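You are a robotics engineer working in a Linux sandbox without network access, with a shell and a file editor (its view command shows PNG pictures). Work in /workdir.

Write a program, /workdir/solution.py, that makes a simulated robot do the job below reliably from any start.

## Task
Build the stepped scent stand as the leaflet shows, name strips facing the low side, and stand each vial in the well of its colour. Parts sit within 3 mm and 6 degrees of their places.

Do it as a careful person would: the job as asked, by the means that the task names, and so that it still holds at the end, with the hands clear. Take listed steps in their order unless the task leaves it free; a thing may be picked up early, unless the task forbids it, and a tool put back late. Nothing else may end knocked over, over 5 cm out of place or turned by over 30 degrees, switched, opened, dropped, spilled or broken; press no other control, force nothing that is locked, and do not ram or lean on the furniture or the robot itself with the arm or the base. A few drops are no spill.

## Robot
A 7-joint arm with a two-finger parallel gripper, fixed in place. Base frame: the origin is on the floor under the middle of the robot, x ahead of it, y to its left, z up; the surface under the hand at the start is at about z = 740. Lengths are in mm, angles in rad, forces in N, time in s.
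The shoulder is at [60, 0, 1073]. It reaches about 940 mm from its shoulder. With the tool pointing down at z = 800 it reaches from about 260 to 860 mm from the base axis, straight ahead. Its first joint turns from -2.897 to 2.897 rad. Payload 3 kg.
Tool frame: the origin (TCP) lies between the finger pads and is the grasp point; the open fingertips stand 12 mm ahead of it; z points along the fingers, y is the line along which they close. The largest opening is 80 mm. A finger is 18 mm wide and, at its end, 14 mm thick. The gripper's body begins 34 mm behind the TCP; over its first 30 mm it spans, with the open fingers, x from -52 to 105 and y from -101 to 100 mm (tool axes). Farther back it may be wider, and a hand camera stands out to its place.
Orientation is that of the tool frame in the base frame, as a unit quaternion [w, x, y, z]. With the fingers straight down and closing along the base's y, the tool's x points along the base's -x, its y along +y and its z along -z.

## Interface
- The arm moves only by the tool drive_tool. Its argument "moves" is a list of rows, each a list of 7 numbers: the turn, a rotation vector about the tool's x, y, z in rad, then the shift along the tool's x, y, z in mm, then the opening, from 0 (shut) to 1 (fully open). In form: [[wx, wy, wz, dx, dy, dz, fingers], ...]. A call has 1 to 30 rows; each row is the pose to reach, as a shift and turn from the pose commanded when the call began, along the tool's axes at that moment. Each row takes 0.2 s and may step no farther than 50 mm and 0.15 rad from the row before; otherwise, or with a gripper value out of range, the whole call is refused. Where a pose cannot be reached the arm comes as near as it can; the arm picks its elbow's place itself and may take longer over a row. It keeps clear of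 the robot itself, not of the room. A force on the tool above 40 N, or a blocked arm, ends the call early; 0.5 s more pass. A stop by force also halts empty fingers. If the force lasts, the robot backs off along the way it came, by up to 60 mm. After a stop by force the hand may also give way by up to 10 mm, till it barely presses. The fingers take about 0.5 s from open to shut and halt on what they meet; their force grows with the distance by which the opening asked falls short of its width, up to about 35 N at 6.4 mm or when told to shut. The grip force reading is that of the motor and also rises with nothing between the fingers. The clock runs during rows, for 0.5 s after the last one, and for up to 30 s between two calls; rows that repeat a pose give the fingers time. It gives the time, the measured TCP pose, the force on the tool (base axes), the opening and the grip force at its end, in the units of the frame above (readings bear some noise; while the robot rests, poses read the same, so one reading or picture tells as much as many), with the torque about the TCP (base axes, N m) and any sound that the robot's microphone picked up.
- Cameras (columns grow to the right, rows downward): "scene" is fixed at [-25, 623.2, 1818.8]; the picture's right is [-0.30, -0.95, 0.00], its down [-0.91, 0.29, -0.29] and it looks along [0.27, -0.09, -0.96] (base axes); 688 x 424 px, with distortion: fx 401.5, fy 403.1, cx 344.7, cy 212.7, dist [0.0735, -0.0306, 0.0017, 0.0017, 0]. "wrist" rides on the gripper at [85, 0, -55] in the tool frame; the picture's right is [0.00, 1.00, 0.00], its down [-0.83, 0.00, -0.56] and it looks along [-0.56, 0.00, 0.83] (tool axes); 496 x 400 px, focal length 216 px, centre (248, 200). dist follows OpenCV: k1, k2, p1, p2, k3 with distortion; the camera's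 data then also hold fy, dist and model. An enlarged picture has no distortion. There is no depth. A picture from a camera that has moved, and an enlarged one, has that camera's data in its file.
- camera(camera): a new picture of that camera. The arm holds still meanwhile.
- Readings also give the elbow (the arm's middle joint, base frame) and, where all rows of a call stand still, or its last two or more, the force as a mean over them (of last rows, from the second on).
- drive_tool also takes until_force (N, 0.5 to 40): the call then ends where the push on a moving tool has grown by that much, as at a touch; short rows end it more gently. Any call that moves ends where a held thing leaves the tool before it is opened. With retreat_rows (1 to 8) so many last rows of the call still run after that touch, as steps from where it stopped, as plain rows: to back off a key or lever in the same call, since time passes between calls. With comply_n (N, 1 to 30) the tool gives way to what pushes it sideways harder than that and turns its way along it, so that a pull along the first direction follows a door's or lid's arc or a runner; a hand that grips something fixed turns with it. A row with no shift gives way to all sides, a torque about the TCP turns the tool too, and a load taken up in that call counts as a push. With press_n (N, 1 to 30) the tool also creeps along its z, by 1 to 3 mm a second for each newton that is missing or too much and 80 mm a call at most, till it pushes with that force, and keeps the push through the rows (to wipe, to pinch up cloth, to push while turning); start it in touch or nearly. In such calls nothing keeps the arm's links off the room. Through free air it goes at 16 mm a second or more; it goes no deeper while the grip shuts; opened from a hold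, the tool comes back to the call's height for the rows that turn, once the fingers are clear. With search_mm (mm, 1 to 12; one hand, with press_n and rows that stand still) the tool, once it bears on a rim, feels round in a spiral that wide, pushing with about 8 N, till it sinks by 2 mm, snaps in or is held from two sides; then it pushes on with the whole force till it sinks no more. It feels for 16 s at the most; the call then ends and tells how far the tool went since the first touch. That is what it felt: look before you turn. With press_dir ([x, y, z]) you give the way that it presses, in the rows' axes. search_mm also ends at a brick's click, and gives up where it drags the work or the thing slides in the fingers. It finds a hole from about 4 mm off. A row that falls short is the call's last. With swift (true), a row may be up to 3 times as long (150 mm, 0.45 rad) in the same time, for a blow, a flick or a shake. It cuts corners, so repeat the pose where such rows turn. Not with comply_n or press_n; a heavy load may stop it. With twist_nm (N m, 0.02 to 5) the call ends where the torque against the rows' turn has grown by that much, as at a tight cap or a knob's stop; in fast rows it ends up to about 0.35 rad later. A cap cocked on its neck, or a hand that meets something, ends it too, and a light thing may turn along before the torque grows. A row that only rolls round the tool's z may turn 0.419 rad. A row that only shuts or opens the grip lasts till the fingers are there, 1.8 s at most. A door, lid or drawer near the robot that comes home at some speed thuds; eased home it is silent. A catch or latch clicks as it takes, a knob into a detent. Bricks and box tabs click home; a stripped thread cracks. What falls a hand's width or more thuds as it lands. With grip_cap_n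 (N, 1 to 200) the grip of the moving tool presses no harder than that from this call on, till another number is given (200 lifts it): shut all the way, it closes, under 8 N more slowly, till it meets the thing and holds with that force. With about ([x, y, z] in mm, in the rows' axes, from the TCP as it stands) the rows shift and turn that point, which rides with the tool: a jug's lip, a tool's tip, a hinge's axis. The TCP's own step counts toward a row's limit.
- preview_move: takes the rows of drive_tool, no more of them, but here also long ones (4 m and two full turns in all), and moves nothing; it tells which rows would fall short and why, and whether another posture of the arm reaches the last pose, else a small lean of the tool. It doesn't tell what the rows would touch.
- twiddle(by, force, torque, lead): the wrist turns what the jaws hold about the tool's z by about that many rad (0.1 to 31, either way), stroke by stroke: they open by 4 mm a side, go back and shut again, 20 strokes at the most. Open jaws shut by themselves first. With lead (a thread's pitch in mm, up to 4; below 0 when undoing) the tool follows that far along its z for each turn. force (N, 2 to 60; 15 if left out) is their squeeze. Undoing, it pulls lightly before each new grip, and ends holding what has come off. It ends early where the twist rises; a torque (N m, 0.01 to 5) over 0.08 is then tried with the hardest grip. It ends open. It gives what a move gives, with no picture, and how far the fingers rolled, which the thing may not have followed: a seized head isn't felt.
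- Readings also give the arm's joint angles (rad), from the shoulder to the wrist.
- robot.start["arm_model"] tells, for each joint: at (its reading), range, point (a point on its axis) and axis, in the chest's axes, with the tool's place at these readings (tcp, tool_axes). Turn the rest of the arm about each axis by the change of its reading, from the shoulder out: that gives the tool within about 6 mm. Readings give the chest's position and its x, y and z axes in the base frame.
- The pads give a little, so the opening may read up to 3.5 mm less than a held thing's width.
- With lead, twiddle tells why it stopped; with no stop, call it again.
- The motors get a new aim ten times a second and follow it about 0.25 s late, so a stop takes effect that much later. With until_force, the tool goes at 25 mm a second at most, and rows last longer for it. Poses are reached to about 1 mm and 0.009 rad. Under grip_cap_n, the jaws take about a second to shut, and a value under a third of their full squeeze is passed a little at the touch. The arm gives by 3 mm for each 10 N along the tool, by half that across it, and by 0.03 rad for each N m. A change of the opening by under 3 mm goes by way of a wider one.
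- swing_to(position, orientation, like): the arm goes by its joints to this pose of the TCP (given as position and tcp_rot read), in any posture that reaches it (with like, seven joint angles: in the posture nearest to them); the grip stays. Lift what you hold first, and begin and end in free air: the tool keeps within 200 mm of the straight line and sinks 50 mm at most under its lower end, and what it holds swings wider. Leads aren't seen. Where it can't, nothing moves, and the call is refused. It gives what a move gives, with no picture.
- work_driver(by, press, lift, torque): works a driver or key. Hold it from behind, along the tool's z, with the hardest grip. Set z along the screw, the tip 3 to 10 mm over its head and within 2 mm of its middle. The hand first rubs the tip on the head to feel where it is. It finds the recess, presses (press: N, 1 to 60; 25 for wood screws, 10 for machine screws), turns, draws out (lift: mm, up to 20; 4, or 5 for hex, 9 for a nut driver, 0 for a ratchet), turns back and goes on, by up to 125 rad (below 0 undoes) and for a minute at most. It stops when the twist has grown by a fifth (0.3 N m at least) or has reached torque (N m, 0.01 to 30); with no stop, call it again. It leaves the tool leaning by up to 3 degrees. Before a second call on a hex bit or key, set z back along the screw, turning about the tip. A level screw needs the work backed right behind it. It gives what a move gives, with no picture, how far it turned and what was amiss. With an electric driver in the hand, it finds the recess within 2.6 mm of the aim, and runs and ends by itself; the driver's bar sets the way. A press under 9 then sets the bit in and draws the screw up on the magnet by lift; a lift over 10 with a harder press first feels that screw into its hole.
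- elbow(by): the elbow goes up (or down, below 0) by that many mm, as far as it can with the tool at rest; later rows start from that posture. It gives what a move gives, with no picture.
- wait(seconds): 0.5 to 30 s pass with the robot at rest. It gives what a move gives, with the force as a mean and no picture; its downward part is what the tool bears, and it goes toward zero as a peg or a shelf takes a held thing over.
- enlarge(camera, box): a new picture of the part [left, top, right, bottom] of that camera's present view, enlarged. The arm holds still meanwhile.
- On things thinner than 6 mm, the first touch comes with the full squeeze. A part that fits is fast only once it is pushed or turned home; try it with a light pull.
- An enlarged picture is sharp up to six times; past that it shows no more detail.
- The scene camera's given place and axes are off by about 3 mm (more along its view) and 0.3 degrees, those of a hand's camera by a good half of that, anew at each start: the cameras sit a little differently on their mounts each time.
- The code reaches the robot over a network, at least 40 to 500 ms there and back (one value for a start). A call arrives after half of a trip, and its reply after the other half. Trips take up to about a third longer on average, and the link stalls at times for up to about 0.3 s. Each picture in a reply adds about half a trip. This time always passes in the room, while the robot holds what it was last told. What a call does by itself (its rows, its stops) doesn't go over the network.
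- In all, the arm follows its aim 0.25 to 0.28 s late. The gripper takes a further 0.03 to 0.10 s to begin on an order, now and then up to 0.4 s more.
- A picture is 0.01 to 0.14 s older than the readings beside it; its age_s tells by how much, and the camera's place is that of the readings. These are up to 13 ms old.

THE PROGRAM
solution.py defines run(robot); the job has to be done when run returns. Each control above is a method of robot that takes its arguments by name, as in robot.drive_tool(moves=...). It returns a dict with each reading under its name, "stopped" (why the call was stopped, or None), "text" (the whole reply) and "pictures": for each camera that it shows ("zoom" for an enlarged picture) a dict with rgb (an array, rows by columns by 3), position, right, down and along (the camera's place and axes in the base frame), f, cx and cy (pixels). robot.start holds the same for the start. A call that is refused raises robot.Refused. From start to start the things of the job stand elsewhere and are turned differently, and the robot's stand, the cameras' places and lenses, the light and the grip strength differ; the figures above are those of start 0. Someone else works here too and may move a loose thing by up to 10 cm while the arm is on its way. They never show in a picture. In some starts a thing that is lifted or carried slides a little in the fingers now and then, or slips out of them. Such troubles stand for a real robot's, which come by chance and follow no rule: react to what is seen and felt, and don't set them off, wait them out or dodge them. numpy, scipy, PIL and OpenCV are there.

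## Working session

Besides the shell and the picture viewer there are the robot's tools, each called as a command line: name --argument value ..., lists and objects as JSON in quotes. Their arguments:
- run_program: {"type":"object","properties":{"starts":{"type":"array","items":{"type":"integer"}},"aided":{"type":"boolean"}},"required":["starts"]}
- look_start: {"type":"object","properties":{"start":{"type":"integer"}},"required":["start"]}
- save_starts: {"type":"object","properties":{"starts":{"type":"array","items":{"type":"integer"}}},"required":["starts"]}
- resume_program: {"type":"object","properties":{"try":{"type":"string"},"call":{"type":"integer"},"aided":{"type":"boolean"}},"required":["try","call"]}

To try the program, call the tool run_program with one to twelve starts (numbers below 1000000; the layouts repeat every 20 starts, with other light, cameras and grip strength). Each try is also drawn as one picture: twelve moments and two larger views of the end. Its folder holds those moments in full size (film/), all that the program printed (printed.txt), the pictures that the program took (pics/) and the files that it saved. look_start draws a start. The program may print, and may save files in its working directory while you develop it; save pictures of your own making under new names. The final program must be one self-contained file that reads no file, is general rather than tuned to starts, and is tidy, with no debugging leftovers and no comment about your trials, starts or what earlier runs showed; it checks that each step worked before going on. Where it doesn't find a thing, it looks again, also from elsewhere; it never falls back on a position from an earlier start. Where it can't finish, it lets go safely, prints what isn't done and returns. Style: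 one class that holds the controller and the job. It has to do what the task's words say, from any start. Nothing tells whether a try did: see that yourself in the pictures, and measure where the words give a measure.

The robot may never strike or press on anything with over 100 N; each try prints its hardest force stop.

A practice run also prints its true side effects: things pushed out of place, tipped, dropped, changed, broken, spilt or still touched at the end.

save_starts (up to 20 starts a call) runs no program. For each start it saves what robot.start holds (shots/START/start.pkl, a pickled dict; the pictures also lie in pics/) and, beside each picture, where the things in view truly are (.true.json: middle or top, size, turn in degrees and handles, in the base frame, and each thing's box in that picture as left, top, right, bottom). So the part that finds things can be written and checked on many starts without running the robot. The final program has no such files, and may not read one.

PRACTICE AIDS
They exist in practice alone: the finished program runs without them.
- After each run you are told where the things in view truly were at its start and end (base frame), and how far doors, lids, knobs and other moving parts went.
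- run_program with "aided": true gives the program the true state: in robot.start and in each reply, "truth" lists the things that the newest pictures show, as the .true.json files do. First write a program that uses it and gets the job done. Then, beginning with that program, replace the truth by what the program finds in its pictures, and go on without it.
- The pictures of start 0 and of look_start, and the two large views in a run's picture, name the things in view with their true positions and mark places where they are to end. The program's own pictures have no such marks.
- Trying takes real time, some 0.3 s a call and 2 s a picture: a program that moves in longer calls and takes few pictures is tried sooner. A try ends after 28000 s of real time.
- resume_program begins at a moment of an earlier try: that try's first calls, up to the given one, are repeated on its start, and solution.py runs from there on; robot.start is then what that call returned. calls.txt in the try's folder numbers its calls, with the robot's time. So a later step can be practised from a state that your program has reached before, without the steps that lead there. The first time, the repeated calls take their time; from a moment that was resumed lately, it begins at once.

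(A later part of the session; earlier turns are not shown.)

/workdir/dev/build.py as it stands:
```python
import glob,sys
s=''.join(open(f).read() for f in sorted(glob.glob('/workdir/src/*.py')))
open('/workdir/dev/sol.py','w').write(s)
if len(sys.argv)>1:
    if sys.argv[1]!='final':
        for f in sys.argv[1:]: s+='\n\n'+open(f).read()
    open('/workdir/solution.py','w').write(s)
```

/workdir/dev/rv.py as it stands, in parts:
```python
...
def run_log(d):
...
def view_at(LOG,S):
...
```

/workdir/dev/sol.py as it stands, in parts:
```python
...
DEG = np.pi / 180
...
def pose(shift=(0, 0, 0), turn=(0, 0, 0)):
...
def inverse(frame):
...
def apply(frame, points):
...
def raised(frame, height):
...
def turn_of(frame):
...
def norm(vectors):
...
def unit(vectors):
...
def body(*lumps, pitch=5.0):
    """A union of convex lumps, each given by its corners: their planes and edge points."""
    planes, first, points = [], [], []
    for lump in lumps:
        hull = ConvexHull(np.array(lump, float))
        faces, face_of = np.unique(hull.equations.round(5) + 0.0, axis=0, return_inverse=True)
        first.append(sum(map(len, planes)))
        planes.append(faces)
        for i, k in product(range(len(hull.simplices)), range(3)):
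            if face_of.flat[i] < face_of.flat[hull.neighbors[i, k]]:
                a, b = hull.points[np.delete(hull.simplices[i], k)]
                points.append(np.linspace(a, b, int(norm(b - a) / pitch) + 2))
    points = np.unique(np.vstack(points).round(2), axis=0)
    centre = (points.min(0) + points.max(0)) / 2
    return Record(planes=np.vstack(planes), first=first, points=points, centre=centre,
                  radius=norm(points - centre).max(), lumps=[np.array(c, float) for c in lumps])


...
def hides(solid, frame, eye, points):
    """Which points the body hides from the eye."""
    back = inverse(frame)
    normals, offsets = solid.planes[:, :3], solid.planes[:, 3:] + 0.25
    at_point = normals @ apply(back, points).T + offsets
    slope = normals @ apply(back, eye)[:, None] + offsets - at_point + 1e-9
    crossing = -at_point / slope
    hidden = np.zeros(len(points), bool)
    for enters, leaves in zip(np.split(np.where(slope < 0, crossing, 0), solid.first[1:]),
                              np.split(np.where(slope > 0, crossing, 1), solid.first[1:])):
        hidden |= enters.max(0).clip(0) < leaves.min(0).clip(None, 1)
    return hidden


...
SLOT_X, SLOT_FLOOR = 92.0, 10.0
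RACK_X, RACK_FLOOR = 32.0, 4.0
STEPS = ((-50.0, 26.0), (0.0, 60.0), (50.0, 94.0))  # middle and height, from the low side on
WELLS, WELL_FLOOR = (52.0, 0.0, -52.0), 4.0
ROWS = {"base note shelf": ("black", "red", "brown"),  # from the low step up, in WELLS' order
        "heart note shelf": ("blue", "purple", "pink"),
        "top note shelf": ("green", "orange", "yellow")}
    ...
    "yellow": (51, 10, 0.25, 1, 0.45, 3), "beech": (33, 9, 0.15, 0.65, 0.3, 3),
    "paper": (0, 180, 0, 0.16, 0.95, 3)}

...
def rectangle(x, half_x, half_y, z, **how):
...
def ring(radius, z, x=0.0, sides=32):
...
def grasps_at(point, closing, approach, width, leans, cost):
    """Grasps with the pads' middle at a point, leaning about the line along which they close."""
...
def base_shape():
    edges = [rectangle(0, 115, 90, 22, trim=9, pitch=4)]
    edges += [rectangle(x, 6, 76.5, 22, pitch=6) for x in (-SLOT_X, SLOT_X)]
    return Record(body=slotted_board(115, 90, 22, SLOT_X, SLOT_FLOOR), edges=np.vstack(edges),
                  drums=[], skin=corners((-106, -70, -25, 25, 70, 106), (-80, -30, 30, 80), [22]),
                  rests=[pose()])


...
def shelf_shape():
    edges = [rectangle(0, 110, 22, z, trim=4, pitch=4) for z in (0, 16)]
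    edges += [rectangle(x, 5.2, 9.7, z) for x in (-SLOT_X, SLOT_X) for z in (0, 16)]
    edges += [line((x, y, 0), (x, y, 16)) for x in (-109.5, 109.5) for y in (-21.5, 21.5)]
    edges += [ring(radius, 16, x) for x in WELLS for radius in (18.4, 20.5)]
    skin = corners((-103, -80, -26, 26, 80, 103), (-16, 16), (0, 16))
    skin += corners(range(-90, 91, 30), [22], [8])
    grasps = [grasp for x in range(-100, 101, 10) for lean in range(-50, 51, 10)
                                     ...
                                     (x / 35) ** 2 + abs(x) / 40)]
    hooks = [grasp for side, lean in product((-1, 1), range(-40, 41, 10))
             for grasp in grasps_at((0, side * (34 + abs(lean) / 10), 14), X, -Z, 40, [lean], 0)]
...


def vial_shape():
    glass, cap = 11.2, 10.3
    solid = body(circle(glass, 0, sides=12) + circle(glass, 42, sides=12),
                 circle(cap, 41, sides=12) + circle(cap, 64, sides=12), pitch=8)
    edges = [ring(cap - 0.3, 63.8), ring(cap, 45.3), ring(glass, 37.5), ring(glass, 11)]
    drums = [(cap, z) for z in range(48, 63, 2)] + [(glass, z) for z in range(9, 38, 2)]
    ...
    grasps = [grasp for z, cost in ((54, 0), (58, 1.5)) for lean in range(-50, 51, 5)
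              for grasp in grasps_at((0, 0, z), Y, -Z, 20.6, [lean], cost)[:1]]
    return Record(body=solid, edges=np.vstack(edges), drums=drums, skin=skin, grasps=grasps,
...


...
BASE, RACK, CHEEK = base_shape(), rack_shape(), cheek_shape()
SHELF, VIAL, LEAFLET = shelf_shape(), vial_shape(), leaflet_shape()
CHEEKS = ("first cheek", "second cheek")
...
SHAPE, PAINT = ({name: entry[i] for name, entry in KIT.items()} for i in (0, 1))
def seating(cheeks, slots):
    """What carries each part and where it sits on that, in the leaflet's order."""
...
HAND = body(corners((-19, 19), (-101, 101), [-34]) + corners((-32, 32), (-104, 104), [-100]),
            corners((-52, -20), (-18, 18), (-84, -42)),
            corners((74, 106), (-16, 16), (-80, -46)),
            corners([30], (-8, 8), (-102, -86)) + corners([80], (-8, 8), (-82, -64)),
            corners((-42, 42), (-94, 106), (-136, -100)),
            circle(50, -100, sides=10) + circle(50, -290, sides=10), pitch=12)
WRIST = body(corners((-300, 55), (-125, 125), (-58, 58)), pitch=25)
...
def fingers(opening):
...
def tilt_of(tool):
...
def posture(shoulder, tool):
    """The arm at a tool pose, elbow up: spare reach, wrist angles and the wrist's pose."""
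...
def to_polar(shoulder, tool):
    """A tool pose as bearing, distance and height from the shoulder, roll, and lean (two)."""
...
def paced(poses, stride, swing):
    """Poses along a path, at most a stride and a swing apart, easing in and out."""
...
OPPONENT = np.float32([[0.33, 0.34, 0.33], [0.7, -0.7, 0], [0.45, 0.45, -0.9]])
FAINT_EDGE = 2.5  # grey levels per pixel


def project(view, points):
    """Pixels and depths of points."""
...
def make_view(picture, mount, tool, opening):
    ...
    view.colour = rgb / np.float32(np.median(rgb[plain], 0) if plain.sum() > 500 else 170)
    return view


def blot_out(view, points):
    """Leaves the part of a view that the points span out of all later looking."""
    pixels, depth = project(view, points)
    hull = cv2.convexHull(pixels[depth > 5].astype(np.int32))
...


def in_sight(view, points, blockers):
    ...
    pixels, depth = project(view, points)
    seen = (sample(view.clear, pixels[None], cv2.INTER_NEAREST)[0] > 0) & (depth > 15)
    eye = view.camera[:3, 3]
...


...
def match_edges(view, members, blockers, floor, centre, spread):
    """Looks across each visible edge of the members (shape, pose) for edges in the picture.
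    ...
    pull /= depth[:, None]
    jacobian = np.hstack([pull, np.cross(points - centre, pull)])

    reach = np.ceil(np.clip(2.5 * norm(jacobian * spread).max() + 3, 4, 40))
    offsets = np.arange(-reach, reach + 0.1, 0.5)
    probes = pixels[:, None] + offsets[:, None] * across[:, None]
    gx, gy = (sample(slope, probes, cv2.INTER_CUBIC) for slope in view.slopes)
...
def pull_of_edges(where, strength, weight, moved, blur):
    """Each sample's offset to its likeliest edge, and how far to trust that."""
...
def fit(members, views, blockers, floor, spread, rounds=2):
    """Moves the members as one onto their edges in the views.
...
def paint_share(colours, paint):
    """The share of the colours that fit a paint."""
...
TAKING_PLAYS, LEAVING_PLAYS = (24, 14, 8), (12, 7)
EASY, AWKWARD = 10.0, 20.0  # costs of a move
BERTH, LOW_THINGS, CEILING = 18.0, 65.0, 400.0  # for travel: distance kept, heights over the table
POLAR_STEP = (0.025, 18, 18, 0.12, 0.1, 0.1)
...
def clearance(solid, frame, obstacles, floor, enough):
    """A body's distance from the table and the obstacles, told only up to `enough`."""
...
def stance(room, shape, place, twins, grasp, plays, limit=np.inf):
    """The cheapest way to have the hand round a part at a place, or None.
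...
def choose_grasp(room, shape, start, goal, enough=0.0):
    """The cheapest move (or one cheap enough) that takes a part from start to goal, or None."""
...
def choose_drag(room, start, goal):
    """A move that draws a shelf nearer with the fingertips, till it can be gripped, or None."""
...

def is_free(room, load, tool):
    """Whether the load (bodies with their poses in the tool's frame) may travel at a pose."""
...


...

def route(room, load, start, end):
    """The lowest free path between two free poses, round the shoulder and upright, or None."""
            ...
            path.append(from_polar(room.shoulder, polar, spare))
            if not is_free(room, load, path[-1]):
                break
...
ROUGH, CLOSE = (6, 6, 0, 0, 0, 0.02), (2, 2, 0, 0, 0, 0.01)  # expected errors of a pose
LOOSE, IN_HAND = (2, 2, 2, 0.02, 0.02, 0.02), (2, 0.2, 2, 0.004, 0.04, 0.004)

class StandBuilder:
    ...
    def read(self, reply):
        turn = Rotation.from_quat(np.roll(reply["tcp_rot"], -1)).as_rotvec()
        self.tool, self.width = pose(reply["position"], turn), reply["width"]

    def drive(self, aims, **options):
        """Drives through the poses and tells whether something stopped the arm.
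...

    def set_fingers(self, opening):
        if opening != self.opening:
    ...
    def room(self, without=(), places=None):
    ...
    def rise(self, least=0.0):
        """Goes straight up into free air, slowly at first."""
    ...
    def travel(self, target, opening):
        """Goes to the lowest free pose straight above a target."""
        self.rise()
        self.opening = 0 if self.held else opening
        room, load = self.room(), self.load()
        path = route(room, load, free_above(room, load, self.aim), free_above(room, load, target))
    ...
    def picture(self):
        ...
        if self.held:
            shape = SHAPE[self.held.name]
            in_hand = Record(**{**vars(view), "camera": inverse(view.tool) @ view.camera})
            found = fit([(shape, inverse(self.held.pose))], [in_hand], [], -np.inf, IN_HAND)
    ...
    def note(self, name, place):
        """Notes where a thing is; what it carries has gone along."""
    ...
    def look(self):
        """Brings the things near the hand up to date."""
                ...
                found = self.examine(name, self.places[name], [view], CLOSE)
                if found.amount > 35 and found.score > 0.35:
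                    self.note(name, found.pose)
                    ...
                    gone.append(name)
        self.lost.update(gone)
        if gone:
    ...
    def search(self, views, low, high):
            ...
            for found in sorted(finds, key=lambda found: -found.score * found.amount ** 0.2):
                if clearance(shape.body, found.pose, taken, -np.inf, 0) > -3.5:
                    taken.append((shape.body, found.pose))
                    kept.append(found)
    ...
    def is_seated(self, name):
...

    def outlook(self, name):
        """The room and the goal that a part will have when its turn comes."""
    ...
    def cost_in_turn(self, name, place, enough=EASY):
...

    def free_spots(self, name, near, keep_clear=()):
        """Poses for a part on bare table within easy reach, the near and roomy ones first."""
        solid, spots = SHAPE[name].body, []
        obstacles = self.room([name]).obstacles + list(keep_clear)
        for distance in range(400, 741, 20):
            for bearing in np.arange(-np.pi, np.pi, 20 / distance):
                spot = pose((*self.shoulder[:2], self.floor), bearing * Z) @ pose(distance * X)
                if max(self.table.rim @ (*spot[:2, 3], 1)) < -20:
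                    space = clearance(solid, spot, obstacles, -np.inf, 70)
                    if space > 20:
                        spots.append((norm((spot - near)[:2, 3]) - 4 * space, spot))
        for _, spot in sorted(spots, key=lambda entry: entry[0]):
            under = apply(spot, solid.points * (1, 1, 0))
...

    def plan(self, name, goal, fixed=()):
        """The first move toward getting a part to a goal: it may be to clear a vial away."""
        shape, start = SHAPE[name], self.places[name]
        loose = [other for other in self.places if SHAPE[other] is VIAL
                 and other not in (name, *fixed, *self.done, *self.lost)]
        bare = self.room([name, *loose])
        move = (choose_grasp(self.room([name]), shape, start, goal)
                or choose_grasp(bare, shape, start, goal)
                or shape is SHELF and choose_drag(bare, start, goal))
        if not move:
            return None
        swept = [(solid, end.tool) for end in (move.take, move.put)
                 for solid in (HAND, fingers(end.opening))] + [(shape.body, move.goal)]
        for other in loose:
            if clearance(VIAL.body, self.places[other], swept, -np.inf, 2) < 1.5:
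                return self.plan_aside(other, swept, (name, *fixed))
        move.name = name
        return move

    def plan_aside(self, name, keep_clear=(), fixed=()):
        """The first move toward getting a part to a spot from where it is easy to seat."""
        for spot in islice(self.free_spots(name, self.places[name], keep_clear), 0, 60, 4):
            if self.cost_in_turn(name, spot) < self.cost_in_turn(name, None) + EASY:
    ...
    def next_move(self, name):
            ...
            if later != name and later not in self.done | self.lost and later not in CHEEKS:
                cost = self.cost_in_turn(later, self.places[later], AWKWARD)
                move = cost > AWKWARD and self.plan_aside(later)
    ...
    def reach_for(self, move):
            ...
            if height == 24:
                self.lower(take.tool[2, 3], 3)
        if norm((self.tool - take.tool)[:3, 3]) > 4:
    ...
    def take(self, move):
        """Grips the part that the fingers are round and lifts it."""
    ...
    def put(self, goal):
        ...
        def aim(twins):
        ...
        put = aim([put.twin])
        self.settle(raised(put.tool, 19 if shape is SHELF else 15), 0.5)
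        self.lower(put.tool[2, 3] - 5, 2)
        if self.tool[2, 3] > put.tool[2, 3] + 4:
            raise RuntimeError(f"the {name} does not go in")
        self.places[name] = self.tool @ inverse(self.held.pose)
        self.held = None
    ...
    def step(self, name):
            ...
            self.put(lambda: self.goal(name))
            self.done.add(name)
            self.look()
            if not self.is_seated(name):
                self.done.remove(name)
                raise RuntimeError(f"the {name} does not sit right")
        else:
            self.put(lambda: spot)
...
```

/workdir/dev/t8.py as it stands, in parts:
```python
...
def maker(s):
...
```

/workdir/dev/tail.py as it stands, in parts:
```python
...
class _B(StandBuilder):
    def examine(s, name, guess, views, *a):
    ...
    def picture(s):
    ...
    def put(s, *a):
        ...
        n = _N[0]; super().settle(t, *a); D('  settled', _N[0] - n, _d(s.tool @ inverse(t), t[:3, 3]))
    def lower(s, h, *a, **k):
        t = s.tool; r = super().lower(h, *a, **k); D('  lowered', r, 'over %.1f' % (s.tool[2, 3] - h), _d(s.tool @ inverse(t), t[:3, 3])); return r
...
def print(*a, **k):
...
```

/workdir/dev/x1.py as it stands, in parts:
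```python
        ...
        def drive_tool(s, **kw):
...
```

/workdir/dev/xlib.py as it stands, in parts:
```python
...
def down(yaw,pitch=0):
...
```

resume_program --try "010_start0" --call 280

```text
start 0: the program ran to its end; ended at 670 s after 145 calls; force stops 0; side effects: so orange is still touched; picture: runs/012_start0/film.png
truly, at the start (base frame, mm): slotted base middle [425.0, 536.0, 751.0], turned 52.0 degrees; stepped cheek middle [571.0, 470.0, 799.0], turned -49.0 degrees; stepped cheek middle [613.0, 422.0, 799.0], turned -49.0 degrees; base note shelf middle [175.0, 742.0, 748.0], turned 59.0 degrees; brown scent vial middle [533.0, 245.0, 772.0], turned -130.0 degrees; red scent vial middle [421.0, 316.0, 772.0], turned 63.0 degrees; black scent vial middle [243.0, 492.0, 772.0], turned -18.0 degrees; heart note shelf middle [45.0, 799.0, 748.0], turned -111.0 degrees; pink scent vial middle [635.0, 349.0, 772.0], turned 64.0 degrees; purple scent vial middle [491.0, 267.0, 772.0], turned -28.0 degrees; blue scent vial middle [561.0, 280.0, 772.0], turned 102.0 degrees; top note shelf middle [309.0, 662.0, 748.0], turned 38.0 degrees; yellow scent vial middle [723.0, 375.0, 772.0], turned -34.0 degrees; orange scent vial middle [368.0, 362.0, 772.0], turned -95.0 degrees; green scent vial middle [625.0, 282.0, 772.0], turned -109.0 degrees; cheek rack middle [592.0, 446.0, 749.0], turned -49.0 degrees
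truly, at the end (base frame, mm): slotted base middle [425.0, 536.0, 751.0], turned 52.0 degrees; stepped cheek middle [482.0, 610.0, 805.0], turned 52.0 degrees; stepped cheek middle [370.0, 464.0, 805.0], turned 52.0 degrees; base note shelf middle [465.0, 506.0, 784.0], turned 52.0 degrees; brown scent vial middle [533.0, 245.0, 772.0], turned -130.0 degrees; black scent vial middle [243.0, 492.0, 772.0], turned -18.0 degrees; heart note shelf middle [426.0, 537.0, 818.0], turned 52.0 degrees; pink scent vial middle [635.0, 349.0, 772.0], turned 64.0 degrees; purple scent vial middle [491.0, 267.0, 772.0], turned -28.0 degrees; blue scent vial middle [561.0, 280.0, 772.0], turned 102.0 degrees; top note shelf middle [387.0, 568.0, 852.0], turned 52.0 degrees; yellow scent vial middle [723.0, 375.0, 772.0], turned -34.0 degrees; orange scent vial middle [387.0, 569.0, 881.0], turned -91.0 degrees; green scent vial middle [419.0, 610.0, 881.0], turned -65.0 degrees; leaflet middle [595.0, 757.0, 873.0], turned -46.0 degrees; cheek rack middle [592.0, 446.0, 749.0], turned -49.0 degrees
seat [  0.3   1.5 -13.4]
(1, 0) plain [1.9 1.8 0.1] [0.1 0.2 0. ] 3s 
(1, 0) comply [2.  0.9 0.3] [0.1 0.2 0. ] 3s 
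(1, 0) own [ 0.1  0.5 -0.1] [0. 0. 0.] 14s  [-1  1  0] [0 0 0] [-2 -1  0] [-1 -2  0] [0 0 2] [0 0 6] [ 0 -1  9] [0 0 8] [-2  0  8]
(1, 0) search [ 2.4  0.1 -0.1] [ 0.3  0.2 -0.8] 18s time: 498.1
position: [388.0, 568.8, 906.0]
tcp_rot: [0.005, -0.434, 0.901, 0.005]
wrist_force: [-4.3, 2.1, 6.3]
mean force: [-0.06, -0.65, 7.24]
mome
(0, -1.4) plain [-0.2 -1.  -0.2] [0.1 0.  0.2] 3s 
(0, -1.4) comply [-0.5 -0.6 -0.2] [ 0.1 -0.2 -0.3] 3s 
(0, -1.4) own [-0.7 -2.1 -0.4] [ 0.3 -0.3  0.3] 14s  [-1  0  1] [0 0 0] [-1 -1  0] [ 0 -1  0] [0 0 0] [-2 -2  3] [ 0 -1  9] [-1  0  7] [0 0 9]
(0, -1.4) search [ 2.2 -1.5 -0.2] [ 0.3  0.3 -0.9] 18s time: 562.7
position: [387.8, 567.2, 905.9]
tcp_rot: [0.004, -0.433, 0.901, 0.005]
wrist_force: [-4.3, 3.8, 6.4]
mean force: [-0.26, -0.14, 7.18]
mome
(-1.9, 0) plain [-1.9  1.6 10.7] [0.4 0.2 0.3] 2s 
(-1.9, 0) comply [-0.3  0.  -0.3] [ 0.1 -0.2 -0.1] 3s 
(-1.9, 0) own [ 0.   0.9 -0.1] [0.1 0.1 0. ] 14s  [1 1 0] [ 2 -1  3] [ 2 -2  7] [ 1 -1  0] [1 1 0] [1 0 0] [0 0 4] [-1  0  6] [1 0 7]
(-1.9, 0) search [ 0.  -0.6 -0.2] [ 0.8 -0.  -0.8] 18s time: 621.9
position: [385.6, 568.1, 905.9]
tcp_rot: [0.008, -0.434, 0.901, 0.008]
wrist_force: [-1.9, 2.2, 7.3]
mean force: [1.44, -1.38, 7.15]
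momen
(0, 2.6) plain [ 1.1  4.2 10.8] [ 0.2 -0.3 -0. ] 2s 
(0, 2.6) comply [ 0.   2.5 10.8] [ 0.5 -0.2  0. ] 2s 
(0, 2.6) own [ 0.2  2.9 10.6] [ 0.6 -0.2  0. ] 14s  [-1 -1  0] [ 0 -1  6] [-1 -1  7] [ 0 -1  6] [-1  0  8] [0 0 8] [ 0 -1  8] [-1  1  9] [1 0 8]
(0, 2.6) search [ 2.2  1.2 -0.4] [ 0.1 -0.1 -0. ] 5s stopped in row 3: it sank and bears again, or is held from two sides; the commanded pose is now the measured one
```

```bash
cd /workdir && cat > dev/ba.py <<'EOF'
from rv import *
import sol,inspect,glob
src=inspect.getsource(sol.match_edges).replace("    pixels, depth = project(view, points)","    global PTS,WAYS; PTS,WAYS=points,ways\n    pixels, depth = project(view, points)")
exec(src,vars(sol))
def params(sh,p,w):
    x,y,z=p
    if sh is BASE:
        n=X if abs(w[1])>.5 else Y
        if abs(x)>110 or abs(y)>85: return {'b_out':n*np.sign(p@n),'b_z':Z}
        return {'slot_'+'xy'[n is Y]:n*np.sign((p-np.sign(x)*92*X)@n)}
    if sh is SHELF:
        if abs(w[2])>.5:return {'s_corner':np.sign(p)*(1,1,0)}
        n=X if abs(w[1])>.5 else Y
        if abs(x)>108 or abs(y)>21.2:return {'s_out%d'%(z>8):n*np.sign(p@n),'s_z%d'%(z>8):Z}
        if abs(x)>80:return {'mort%d'%(z>8)+'xy'[n is Y]:n*np.sign((p-np.sign(x)*92*X)@n)}
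        d=np.array([x-52*round(x/52),y,0]);return {'ring%d'%(norm(d)>19.4):unit(d),'ring_z':Z}
    if sh is VIAL:
        d=unit(p*(1,1,0))
        if abs(w[2])>.5:return {'drum%d'%(z>44):d}
        return {'vr%d'%round(z):d,'vz%d'%round(z):Z}
    if sh is CHEEK:
        if abs(w[0])>.5:
            k='foot' if z<1 else 'back' if y>70 else '%d'%round((y+30)%50-30)
            return {'cy'+k:Y*(np.sign(y) if z<1 else 1),'cz'+k:Z}
        return {'c_face':X*np.sign(x)}
RES={}
for d in sys.argv[1:]:
    LOG,ST=run_log(d);idx={('m',i):i for i in range(6)};rows=[];ref={}
    ns=sorted(ST);first=[ST[n] for n in ns if ST[n].places][0]
    for n in ns:
        S=ST[n]
        if not S.places:S=Record(**{**vars(first),'n':n,'tool':S.tool,'width':S.width})
        if S.lost:continue
        v=view_at(LOG,S)
        if S.held:blot_out(v,apply(S.tool@inverse(S.held[1]),SHAPE[S.held[0]].body.points))
        for a,f in S.places.items():
            sh=SHAPE[a]
            if sh is LEAFLET or sh is RACK or norm((f-v.camera)[:3,3])>420:continue
            if a in S.done and sh is VIAL:continue
            key=(a,len(S.done) if a in S.done else -1,bool(norm((f-first.places[a])[:3,3])>5))
            f=ref.setdefault(key,f);B=[(SHAPE[b].body,g) for b,g in S.places.items() if b!=a]
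            r=fit([(sh,f)],[v],B,S.floor,(1,1,0,0,0,.003),1)
            if r.score<.45 or r.amount<30:continue
            g=r.motion@f;c=f[:3,3]
            *e,J=sol.match_edges(v,[(sh,g)],B,S.floor,c,0);off,tr=pull_of_edges(*e,np.zeros(len(J)),1.2)
            off=off+J@np.r_[g[:3,3]-c,turn_of(r.motion)]
            P=apply(inverse(g),sol.PTS);W=sol.WAYS@g[:3,:3]
            for p,w,j,o,t in zip(P,W,J,off,tr):
                if t<.15:continue
                row={(key,0):j[0],(key,1):j[1],(key,5):j[5],((key,2) if a in S.done else 'floor'):j[2]}
                ax=v.camera[:3,:3];m=np.r_[-j[:3]@ax,-(j[3:]+np.cross(c-v.camera[:3,3],j[:3]))@ax]
                row.update({('m',i):m[i] for i in range(6)})
                row.update({k:j[:3]@g[:3,:3]@dv for k,dv in params(sh,p,w).items()})
                rows.append(([idx.setdefault(k,len(idx)) for k in row],np.array(list(row.values())),o,t))
    N=np.eye(len(idx))*.05;b=np.zeros(len(idx));N[idx['ring_z'],idx['ring_z']]=1e6
    for i,vv,o,t in rows:N[np.ix_(i,i)]+=t*np.outer(vv,vv);b[i]+=t*o*vv
    x=np.linalg.solve(N,b);print(d,'mount',x[:3],x[3:6]*1000,flush=True)
    for k,i in idx.items():
        if isinstance(k,str):RES.setdefault(k,[]).append(x[i])
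for k in sorted(RES):print(k,np.array(RES[k]),end='; ')
EOF
python3 dev/build.py; time python3 dev/ba.py runs/010_start*
```

```text
runs/010_start0 mount [-0.05 -0.45  0.7 ] [ 0.6  -0.67  0.04]
runs/010_start11 mount [-0.23 -0.14  0.25] [ 1.36 -0.17  0.39]
runs/010_start2 mount [ 0.23 -0.32 -0.16] [ 0.13  0.12 -0.69]
runs/010_start8 mount [ 0.07 -0.52 -0.25] [-0.   -0.49 -0.4 ]
b_out [-0.37 -0.16 -0.3  -0.32]; b_z [-0.39 -0.65 -0.41 -0.41]; c_face [-0.02 -0.07 -0.05 -0.04]; cy-25 [0.17 0.02 0.08 0.12]; cy-7 [-0.26 -0.16  0.01 -0.21]; cy7 [ 0.13 -0.01  0.15  0.06]; cyback [-0.19 -0.32 -0.24 -0.11]; cyfoot [ 0.11  0.19 -0.07  0.04]; cz-25 [ 0.09  0.28 -0.11  0.01]; cz-7 [0.31 0.05 0.08 0.04]; cz7 [ 0.03  0.09 -0.05 -0.08]; czback [-0.1   0.07 -0.26 -0.13]; czfoot [-0.09  0.35  3.59 -0.09]; drum0 [0.08 0.18 0.13 0.07]; drum1 [0.28 0.34 0.32 0.26]; floor [-0.6  -0.14  0.52  0.65]; mort1x [-0.15 -0.08 -0.08 -0.12]; mort1y [-0.09 -0.06 -0.09 -0.1 ]; ring0 [-0.1  -0.09 -0.05 -0.14]; ring1 [0.06 0.04 0.03 0.07]; ring_z [0. 0. 0. 0.]; s_out0 [ 0.08  0.02 -0.07 -0.02]; s_out1 [-0.15 -0.03 -0.18 -0.18]; s_z0 [0.53 1.05 0.85 0.75]; s_z1 [-0.33 -0.62 -0.4  -0.36]; slot_x [-0.24 -0.28 -0.14 -0.22]; slot_y [-0.06  0.14  0.15  0.21]; vr11 [0.16 0.27 0.17 0.15]; vr37 [0.02 0.07 0.08 0.01]; vr38 [0.05 0.07 0.07 0.01]; vr45 [0.28 0.34 0.3  0.27]; vr64 [-0.07 -0.    0.09  0.01]; vz11 [0.73 0.99 0.91 0.75]; vz37 [0.54 0.53 0.59 0.5 ]; vz38 [0.58 0.55 0.5  0.43]; vz45 [-0.13  0.06 -0.12 -0.11]; vz64 [0.65 0.61 0.53 0.45]; 
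real	0m55.798s
user	0m54.464s
sys	0m0.883s
```

```bash
cd /workdir && python3 - <<'EOF'
import sys;sys.path.insert(0,'dev')
from rv import *
for s in (0,2,8,11):
    LOG,ST=run_log(f'runs/010_start{s}')
    Q=np.array([r['joint angles'] for k,kw,r in LOG[:440] if 'joint angles' in r]);print(s,Q.min(0),Q.max(0))
LOG,ST=run_log(f'runs/010_start2')
for i,(k,kw,r) in enumerate(LOG):
    if 'joint angles' in r and 455<i<490:print(i,np.round(r['position']),np.array(r['joint angles'][:3]),r['elbow'])
EOF
cat > dev/x2.py <<'EOF'
def run(robot):
    def show(t,r): print(t,r['position'],r['tcp_rot'],r['joint angles'],r['elbow'],r['time'],r['stopped']);return r
    r=show('start',robot.start)
    for k in range(2):
        try:r=show('elbow',robot.elbow(by=100))
        except robot.Refused as e: print('refused',e)
    q=r['joint angles'];b=float(np.arctan2(r['position'][1],r['position'][0]-60))
    try:r=show('swing',robot.swing_to(position=r['position'],orientation=r['tcp_rot'],like=[b,0.3,0,q[3],0,q[5],q[6]]))
    except robot.Refused as e: print('refused',e)
    print(r['text'][-300:])
    r=show('hold',robot.drive_tool(moves=[[0,0,0,0,0,0,1]]))
EOF
python3 dev/build.py dev/x2.py
```

```text
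0 [ 0.52 -0.45 -1.06  1.04 -0.28  0.35 -2.68] [2.47 1.19 0.31 2.61 0.69 1.2  1.52]
2 [ 0.53 -0.54 -0.89  1.64 -0.43  0.21 -2.94] [1.88 0.78 0.34 2.81 0.75 1.16 1.57]
8 [-0.38 -0.45 -0.53  0.98 -0.68  0.11 -3.07] [1.16 1.11 0.72 2.61 1.52 1.24 1.36]
11 [ 0.33 -0.54 -0.88  1.03 -0.42  0.24 -3.01] [1.55 1.14 0.38 2.67 0.56 1.4  1.2 ]
457 [ 700.   -0. 1049.] [ 0.87  0.51 -1.03] [239.7, 102.3, 1330.5]
459 [ 661.  219. 1049.] [ 1.15  0.45 -0.93] [195.8, 136.8, 1336.3]
461 [ 550.  411. 1050.] [ 1.42  0.41 -0.83] [147.1, 164.1, 1341.6]
463 [ 380.  553. 1049.] [ 1.65  0.36 -0.69] [101.2, 175.0, 1345.5]
465 [ 171.  630. 1050.] [ 1.89  0.34 -0.56] [48.4, 178.5, 1347.0]
467 [ -51.  631. 1051.] [ 2.09  0.32 -0.38] [4.1, 161.6, 1351.1]
469 [438. 338. 968.] [ 1.61  0.04 -0.88] [122.9, 63.5, 1389.9]
470 [438. 340. 968.] [ 1.61  0.04 -0.88] [123.6, 70.3, 1388.1]
472 [329. 346. 970.] [ 1.68 -0.24 -0.78] [120.4, -10.2, 1393.9]
474 [297. 451. 969.] [ 1.8   0.03 -0.71] [94.8, 84.0, 1384.9]
476 [ -10.  393. 1029.] [ 2.12 -0.43 -0.36] [118.5, -39.3, 1392.7]
478 [ 164.  387. 1029.] [ 1.85 -0.46 -0.54] [123.4, -62.9, 1389.3]
480 [ 317.  306. 1029.] [ 1.58 -0.51 -0.69] [112.7, -96.9, 1378.2]
482 [ 423.  169. 1029.] [ 1.3  -0.58 -0.83] [84.5, -142.3, 1369.7]
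484 [ 460.    0. 1029.] [ 0.98 -0.66 -0.93] [29.2, -166.4, 1349.3]
486 [ 700.   -1. 1050.] [ 2.22 -0.55 -2.02] [238.1, -111.8, 1324.5]
488 [ 661.  218. 1049.] [ 2.53 -0.6  -1.97] [269.5, -56.3, 1315.9]
```

resume_program --try "010_start2" --call 484

```text
start 2: the program ran to its end; ended at 735 s after 4 calls; force stops 0; side effects: none; picture: runs/013_start2/film.png
truly, at the start (base frame, mm): slotted base middle [436.0, 414.0, 751.0], turned 53.0 degrees; stepped cheek middle [594.0, 258.0, 799.0], turned -46.0 degrees; stepped cheek middle [639.0, 212.0, 799.0], turned -46.0 degrees; base note shelf middle [249.0, 580.0, 748.0], turned 51.0 degrees; brown scent vial middle [547.0, 41.0, 772.0], turned -119.0 degrees; red scent vial middle [296.0, 273.0, 772.0], turned -17.0 degrees; black scent vial middle [160.0, 429.0, 772.0], turned -105.0 degrees; heart note shelf middle [46.0, 630.0, 748.0], turned -123.0 degrees; pink scent vial middle [478.0, 111.0, 772.0], turned -146.0 degrees; purple scent vial middle [378.0, 235.0, 772.0], turned -50.0 degrees; blue scent vial middle [464.0, 7.0, 772.0], turned -132.0 degrees; top note shelf middle [305.0, 487.0, 748.0], turned 44.0 degrees; yellow scent vial middle [566.0, 311.0, 772.0], turned 167.0 degrees; orange scent vial middle [621.0, 109.0, 772.0], turned -94.0 degrees; green scent vial middle [560.0, -12.0, 772.0], turned 143.0 degrees; votive middle [-44.0, 677.0, 754.0], turned -45.0 degrees
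truly, at the end (base frame, mm): slotted base middle [436.0, 414.0, 751.0], turned 53.0 degrees; stepped cheek middle [492.0, 488.0, 805.0], turned 53.0 degrees; stepped cheek middle [381.0, 340.0, 805.0], turned 53.0 degrees; base note shelf middle [477.0, 384.0, 784.0], turned 53.0 degrees; brown scent vial middle [446.0, 342.0, 813.0], turned -157.0 degrees; red scent vial middle [476.0, 384.0, 813.0], turned -69.0 degrees; black scent vial middle [507.0, 426.0, 813.0], turned 158.0 degrees; heart note shelf middle [437.0, 413.0, 818.0], turned 53.0 degrees; pink scent vial middle [406.0, 372.0, 847.0], turned 161.0 degrees; purple scent vial middle [436.0, 413.0, 847.0], turned -131.0 degrees; blue scent vial middle [468.0, 455.0, 847.0], turned -169.0 degrees; top note shelf middle [397.0, 444.0, 852.0], turned 53.0 degrees; yellow scent vial middle [366.0, 403.0, 881.0], turned -169.0 degrees; orange scent vial middle [397.0, 445.0, 881.0], turned -56.0 degrees; green scent vial middle [428.0, 486.0, 881.0], turned -149.0 degrees; cheek rack middle [617.0, 235.0, 749.0], turned -46.0 degrees
start [460.1, 0.4, 1029.6] [-0.001, -0.001, 1.0, 0.001] [0.983, -0.663, -0.93, 2.566, -0.588, 1.094, 0.464] [29.0, -164.4, 1351.1] 730.3 None
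elbow [460.1, 0.7, 1029.5] [-0.001, -0.002, 1.0, 0.001] [0.522, -0.454, -0.51, 2.592, -0.26, 0.969, 0.204] [15.9, -71.3, 1390.1] 731.8 None
elbow [460.1, 0.3, 1029.3] [-0.001, -0.002, 1.0, 0.001] [0.291, -0.414, -0.284, 2.597, -0.138, 0.949, 0.106] [12.4, -39.4, 1393.5] 733.1 None
swing [460.2, 0.2, 1029.7] [-0.001, -0.002, 1.0, 0.001] [0.042, -0.398, -0.04, 2.599, -0.017, 0.942, 0.012] [17.2, -1.7, 1393.5] 734.4 None
002, 1.0, 0.001]
wrist_force: [-0.2, 0.0, 0.1]
moment: [-0.01, 0.01, -0.02]
width: 79.9
gripper_force: 0.0
joint angles: [0.042, -0.398, -0.04, 2.599, -0.017, 0.942, 0.012]
elbow: [17.2, -1.7, 1393.5]
chest position: [-0.1, 0.1, 1073.0]
chest axes: [[1.0, 0.0, 0.0], [0.0, 1.0, 0.0], [0.0, 0.0, 1.0]]
hold [460.1, 0.1, 1029.7] [-0.001, -0.002, 1.0, 0.0] [0.042, -0.398, -0.04, 2.599, -0.019, 0.942, 0.012] [17.2, -1.7, 1393.5] 735.3 None
```

```bash
cd /workdir && cat > dev/ed.py <<'EOF'
import glob
def rep(key,*pairs):
    f=glob.glob(f'/workdir/src/{key}_*.py')[0] if len(key)==1 else key
    s=open(f).read()
    for a,b in zip(pairs[::2],pairs[1::2]):
        assert s.count(a)==1,(s.count(a),a)
        s=s.replace(a,b)
    open(f,'w').write(s)
def cut(key,a,b,new):
    f=glob.glob(f'/workdir/src/{key}_*.py')[0] if len(key)==1 else key
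    s=open(f).read();assert s.count(a)==1,(s.count(a),a);i=s.index(a);j=s.index(b,i+1) if b else len(s)
    open(f,'w').write(s[:i]+new+s[j:])
EOF
cd dev && python3 - <<'EOF'
from ed import *
rep('b',"(52.0, 0.0, -52.0), 4.0","(52.0, 0.0, -52.0), 5.0",
"rectangle(0, 115, 90, 22, trim=9, pitch=4)","rectangle(0, 114.7, 89.7, 21.55, trim=9, pitch=4)",
"rectangle(x, 6, 76.5, 22, pitch=6)","rectangle(x, 5.8, 76.6, 22, pitch=6)",
"""    edges = [rectangle(0, 110, 22, z, trim=4, pitch=4) for z in (0, 16)]
    edges += [rectangle(x, 5.2, 9.7, z)""","""    edges = [rectangle(0, 109.9, 21.9, z, trim=4, pitch=4) for z in (0.7, 15.6)]
    edges += [rectangle(x, 5.1, 9.6, z)""",
"(18.4, 20.5)","(18.3, 20.55)",
"glass, cap = 11.2, 10.3","glass, cap = 11.3, 10.6",
"[ring(cap - 0.3, 63.8), ring(cap, 45.3), ring(glass, 37.5), ring(glass, 11)]","[ring(10, 64.35), ring(cap, 45.2), ring(glass, 38), ring(glass, 11.8)]",
"Y, -Z, 20.6,","Y, -Z, 21,",
'''"paper": (0, 180, 0, 0.16, 0.95, 3)}''','''"paper": (0, 180, 0, 0.16, 0.95, 3), "table": (0, 180, 0, 0.14, 0.65, 1.4)}''')
rep('a',"solid.planes[:, 3:] + 0.25","solid.planes[:, 3:] + 0.5")
rep('d',"""    jacobian = np.hstack([pull, np.cross(points - centre, pull)])
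""","""    grain = (FINEST * view.f / depth).clip(1)[:, None]
    jacobian = np.hstack([pull, np.cross(points - centre, pull)]) / grain
""","offsets[:, None] * across[:, None]","offsets[:, None] * (grain * across)[:, None]",
"(depth > 15)","(depth > 35)",
"FAINT_EDGE = 2.5  # grey levels per pixel\n","FAINT_EDGE = 2.5  # grey levels per pixel\nFINEST = 0.5  # offsets of edges count in pixels, or in this length where a pixel is smaller\n")
cut('e',"def is_free","def route",'''def is_free(room, load, tool, berth):
    """Whether the load (bodies with their poses in the tool's frame) may travel at a pose."""
    solids = [(solid, tool @ frame) for solid, frame in load]
    solids.append((WRIST, posture(room.shoulder, tool).wrist))
    return all(clearance(*solid, room.obstacles, room.floor + LOW_THINGS, berth) >= berth
               for solid in solids)


def free_above(room, load, tool):
    """The lowest pose straight above a tool pose from which the load may set out."""
    while not is_free(room, load, tool, BERTH + 5) and tool[2, 3] < room.floor + CEILING:
        tool = raised(tool, 10)
    return tool


''')
rep('e',"is_free(room, load, path[-1])","is_free(room, load, path[-1], BERTH)","= 18.0, 65.0","= 15.0, 65.0")
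rep('f',"""        obstacles = self.room([name]).obstacles + list(keep_clear)
""","""        obstacles = self.room([name]).obstacles + list(keep_clear)
        if name in CHEEKS:
            slots = [self.places[board] @ pose((side * x, 0, floor), yaw * Z)
                     for board, x, floor in (("base", SLOT_X, SLOT_FLOOR), ("rack", RACK_X, RACK_FLOOR))
                     for yaw in (0, np.pi) for side in (-1, 1)]
            yield from (slot for slot in slots if all(
                norm((slot - place)[:3, 3]) > 10 for _, place in obstacles + [(solid, near)]))
            return
""","0, 60, 4)","0, 60, 1 if name in CHEEKS else 4)")
EOF
cd ..; python3 dev/build.py; cat > dev/t9.py <<'EOF'
from t8 import *
B=maker(3);n='heart note shelf'
rm,goal=B.outlook(n);st=B.places[n];away=np.sign(st[:3,1]@(st[:3,3]-rm.shoulder))
print([(h.pose[:3,3],r.cost) for h in SHELF.hooks for r in [stance(rm,SHELF,st,[pose()],h,TAKING_PLAYS)] if r],away)
for h in SHELF.hooks:
    a=posture(rm.shoulder,st@h.pose)
    if h.pose[1,3]*away>0 and a.spare>-20:print(a.spare,a.bend,a.twist,a.roll/DEG,tilt_of(h.pose)/DEG)
B=maker(12)
for n in CHEEKS:
  for k in (-1,1):
    for y in (0,np.pi):
        m=B.plan(n,B.places['base']@pose((k*92,0,10),y*Z));print(n,k,y,m and (m.name,m.cost))
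B=maker(6);print(len(list(B.free_spots('top note shelf',B.places['top note shelf']))))
EOF
python3 dev/t9.py
```

```text
[(array([  0. , -38.5,  16.6]), np.float64(11.617351957997371)), (array([  0.  , -37.03,  16.82]), np.float64(1.8204158495593714))] 1.0
-9.54127679094313 0.45327048294717026 0.48336856549146945 -39.61858858399436 40.00000000000001
-9.54127679094313 0.45327048294717026 0.48336856549146945 -219.61858858399435 40.00000000000001
first cheek -1 0 None
first cheek -1 3.141592653589793 None
first cheek 1 0 None
first cheek 1 3.141592653589793 None
second cheek -1 0 ('second cheek', np.float64(7.5611055329192585))
second cheek -1 3.141592653589793 ('second cheek', np.float64(9.277745376573078))
second cheek 1 0 ('second cheek', np.float64(8.020546633547978))
second cheek 1 3.141592653589793 ('second cheek', np.float64(7.359607532805155))
4
```

```bash
cd /workdir/dev && python3 - <<'EOF'
from ed import *
cut('b',"    hooks = [","    return Record","""    hooks = [grasp for x, side, lean in product((0, -35, 35), (-1, 1), range(-50, 51, 5))
             for grasp in grasps_at((x, side * (34 + abs(lean) / 9), 14), X, -Z, 44, [lean], abs(x) / 20)]
""")
rep('f',"""pose(reply["position"], turn), reply["width"]
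""","""pose(reply["position"], turn), reply["width"]
        self.joints = reply["joint angles"]
""")
cut('f',"    def lower(","    def set_fingers",'''    def lower(self, height, stride, **touch):
        """Goes straight down to a height of the TCP, or till it touches."""
        self.drive(paced([self.aim, raised(self.aim, height - self.tool[2, 3])], stride, 0.1), **touch)

    def feel_in(self, height):
        """Lowers the held part into its seat, giving way sideways; tells whether it got down."""
        self.lower(height - 5, 2, until_force=8, comply_n=1.5)
        press = {"press_n": 8, "press_dir": (-self.aim[2, :3]).tolist()}
        if self.tool[2, 3] > height + 2.5:
            self.drive([self.aim] * 8, comply_n=1.5, **press)
        if height + 5 < self.tool[2, 3] < height + 18:
            self.drive([self.aim] * 3, search_mm=3.5, **press)
            self.drive([self.aim] * 5, comply_n=1.5, **press)
        return self.tool[2, 3] < height + 2.5

    def right_elbow(self):
        """Brings the elbow back on top where it has drifted aside."""
        for _ in range(3):
            if abs(self.joints[2]) > 0.4:
                self.read(self.robot.elbow(by=100))
                self.aim = self.tool
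        if abs(self.joints[2]) > 1:
            self.rise(self.floor + CEILING - self.aim[2, 3])
            like = np.multiply(self.joints, (0, 0, 0, 1, 0, 1, 1))
            like[0] = to_polar(self.shoulder, self.tool)[0]
            quaternion = np.roll(Rotation.from_rotvec(turn_of(self.tool)).as_quat(), 1)
            self.read(self.robot.swing_to(position=self.tool[:3, 3].tolist(),
                                          orientation=quaternion.tolist(), like=like.tolist()))
            self.aim = self.tool

''')
rep('f',"""        self.rise()
        self.opening = 0 if""","""        self.rise()
        self.right_elbow()
        self.opening = 0 if""",
"""        self.lower(put.tool[2, 3] - 5, 2)
        if self.tool[2, 3] > put.tool[2, 3] + 4:
""","""        if not self.feel_in(put.tool[2, 3]):
""","self.places[name] = self.tool @ inverse(self.held.pose)","self.places[name] = goal()",
"self.lower(take.tool[2, 3], 3)","self.lower(take.tool[2, 3], 3, until_force=5)",
"19 if shape is SHELF else 15), 0.5)","19 if shape is SHELF else 14.5), 0.6)")
cut('f',"            shape = SHAPE[self.held.name]\n","        return view",'''            shape, back = SHAPE[self.held.name], inverse(self.tool)
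            in_hand = Record(**{**vars(view), "camera": back @ view.camera})
            blockers = [(solid, back @ place) for solid, place in self.room().obstacles]
            firm, slid = (fit([(shape, inverse(self.held.pose))], [in_hand], blockers, -np.inf, spread, 3)
                          for spread in (FIRM, SLID))
            found = slid if slid.score > firm.score + 0.04 else firm
            if found.amount > 45 and found.score > 0.35:
                self.held.pose = self.held.pose @ inverse(found.motion)
            blot_out(view, apply(self.tool @ inverse(self.held.pose), shape.body.points))
''')
rep('f',"LOOSE, IN_HAND = (2, 2, 2, 0.02, 0.02, 0.02), (2, 0.2, 2, 0.004, 0.04, 0.004)",
"LOOSE = (2, 2, 2, 0.02, 0.02, 0.02)\nFIRM, SLID = (0.7, 0.15, 0.7, 0.003, 0.01, 0.003), (4, 0.3, 4, 0.005, 0.1, 0.005)  # in the tool's axes")
cut('f',"                if found.amount > 35 and found.score > 0.35:","        self.lost.update(gone)",'''                capped = SHAPE[name] is VIAL and len(found.colours) > 7
                if capped and paint_share(found.colours, PAINT[name]) < 0.15:
                    gone.append(name)
                elif found.amount < 35 or SHAPE[name] is VIAL and name in self.done:
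                    continue
                elif found.score > 0.35:
                    self.note(name, found.pose)
                else:
                    gone.append(name)
''')
rep('f',"""                if clearance(shape.body, found.pose, taken, -np.inf, 0) > -3.5:
""","""                if clearance(shape.body, raised(found.pose, 11 * (shape is VIAL)), taken, -np.inf, 0) > -3.5:
""")
cut('f',"    def outlook(","    def free_spots",'''    def cost_in_turn(self, name, place, enough=EASY, cleared=False):
        """What it will cost to seat a part from a place (None: its seat) when its turn comes.

        cleared leaves out the vials that are still loose then.
        """
        order, places = list(self.seats), dict(self.places)
        for earlier in order[:order.index(name)]:
            if earlier not in self.done:
                places[earlier] = self.goal(earlier, places)
        loose = [later for later in order[order.index(name):] if cleared and SHAPE[later] is VIAL]
        goal = self.goal(name, places)
        move = choose_grasp(self.room([name, *loose], places), SHAPE[name],
                            goal if place is None else place, goal, enough)
        return move.cost if move else np.inf

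    def choose_seating(self):
        """Picks the stand's low side and the cheeks' order so that the hand has most room."""
        def trouble(name):
            cost = self.cost_in_turn(name, self.places[name], 1)
            return cost if cost < EASY else min(
                cost, self.cost_in_turn(name, self.places[name], 1, cleared=True) + EASY,
                self.cost_in_turn(name, None) + 2 * AWKWARD, 20 * AWKWARD)

        def total(base, seats, count=None):
            self.places["base"], self.seats = base, seats
            return sum(map(trouble, list(seats)[:count]))

        orders = [seating(CHEEKS[::i], (-k * SLOT_X, k * SLOT_X)) for i in (1, -1) for k in (1, -1)]
        options = [(base, min(orders, key=lambda seats: total(base, seats, len(CHEEKS))))
                   for base in (self.places["base"], self.places["base"] @ pose(turn=np.pi * Z))]
        self.places["base"], self.seats = min(options, key=lambda option: total(*option))

''')
rep('f',"""                if max(self.table.rim @ (*spot[:2, 3], 1)) < -20:
                    space = clearance(solid, spot, obstacles, -np.inf, 70)
                    if space > 20:
                        spots.append((norm((spot - near)[:2, 3]) - 4 * space, spot))
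""","""                if max(self.table.rim @ (*spot[:2, 3], 1)) > -20:
                    continue
                for yaw in (0, 90 * DEG) if name in ROWS else [0]:
                    turned = spot @ pose(turn=yaw * Z)
                    space = clearance(solid, turned, obstacles, -np.inf, 70)
                    if space > 20:
                        spots.append((norm((spot - near)[:2, 3]) - 4 * space, turned))
""")
cut('f',"    def plan(self","    def plan_aside",'''    def plan(self, name, goal, fixed=()):
        """The first move toward getting a part to a goal: it may be to clear a vial away."""
        shape, start = SHAPE[name], self.places[name]
        loose = [other for other in self.places if SHAPE[other] is VIAL
                 and other not in (name, *fixed, *self.done, *self.lost)]
        move = choose_grasp(self.room([name]), shape, start, goal)
        if not move or move.cost > EASY:
            cleared = self.room([name, *loose])
            better = (choose_grasp(cleared, shape, start, goal)
                      or shape is SHELF and choose_drag(cleared, start, goal))
            if better and (not move or better.cost + EASY < move.cost):
                swept = [(shape.body, better.goal)] + [
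                    (solid, end.tool) for end in (better.take, better.put)
                    for solid in (HAND, fingers(end.opening))]
                space = {vial: clearance(VIAL.body, self.places[vial], swept, -np.inf, 9) for vial in loose}
                if min(space.values(), default=9) < 8:
                    return self.plan_aside(min(space, key=space.get), swept, (name, *fixed)) or (
                        move and Record(name=name, **vars(move)))
                move = better
        return move and Record(name=name, **vars(move))

''')
rep('f',"cost = self.cost_in_turn(later, self.places[later], AWKWARD)","cost = self.cost_in_turn(later, self.places[later], AWKWARD, cleared=True)")
rep('f',"""            self.done.add(name)
            self.look()
            if not self.is_seated(name):
                self.done.remove(name)
                raise RuntimeError(f"the {name} does not sit right")
""","""            found = self.examine(name, self.places[name], [self.picture()], LOOSE)
            self.places[name] = found.pose
            self.done.add(name)
            if found.amount > 20 and (found.score < 0.35 or not self.is_seated(name)):
                self.lost.add(name)
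                raise RuntimeError(f"the {name} does not seem to sit right")
""")
EOF
cd ..; python3 dev/build.py dev/tail.py; export OMP_NUM_THREADS=1 OPENBLAS_NUM_THREADS=1; (timeout 550 python3 dev/t8.py 1 3 4 5 6 7 9  > /tmp/a 2>&1 &  timeout 550 python3 dev/t8.py 12 16 17 18 19 >/tmp/b 2>&1; wait); cat /tmp/a /tmp/b
```

```text
1 fir:13/30 8+9s
3 hea:XXXX 8+16s
4 top:17/10 7+11s
5 top:12/0 yel:13/40 9+11s
6 PARK-bro:0/0 6+11s
7  6+9s
9 PARK-top:1/0 PARK-fir:6/10 fir:18/25 pur:10/30 12+15s
12 PARK-top:2/0 PARK-pin:25/50 fir:XXXX sec:8/20 11+13s
16 top:15/0 gre:7/25 6+10s
17 DRAG-top:1/10 bla:9/30 6+16s
18 fir:9/30 top:10/20 16+10s
19 PARK-bro:16/30 sec:10/10 blu:15/40 8+10s
```

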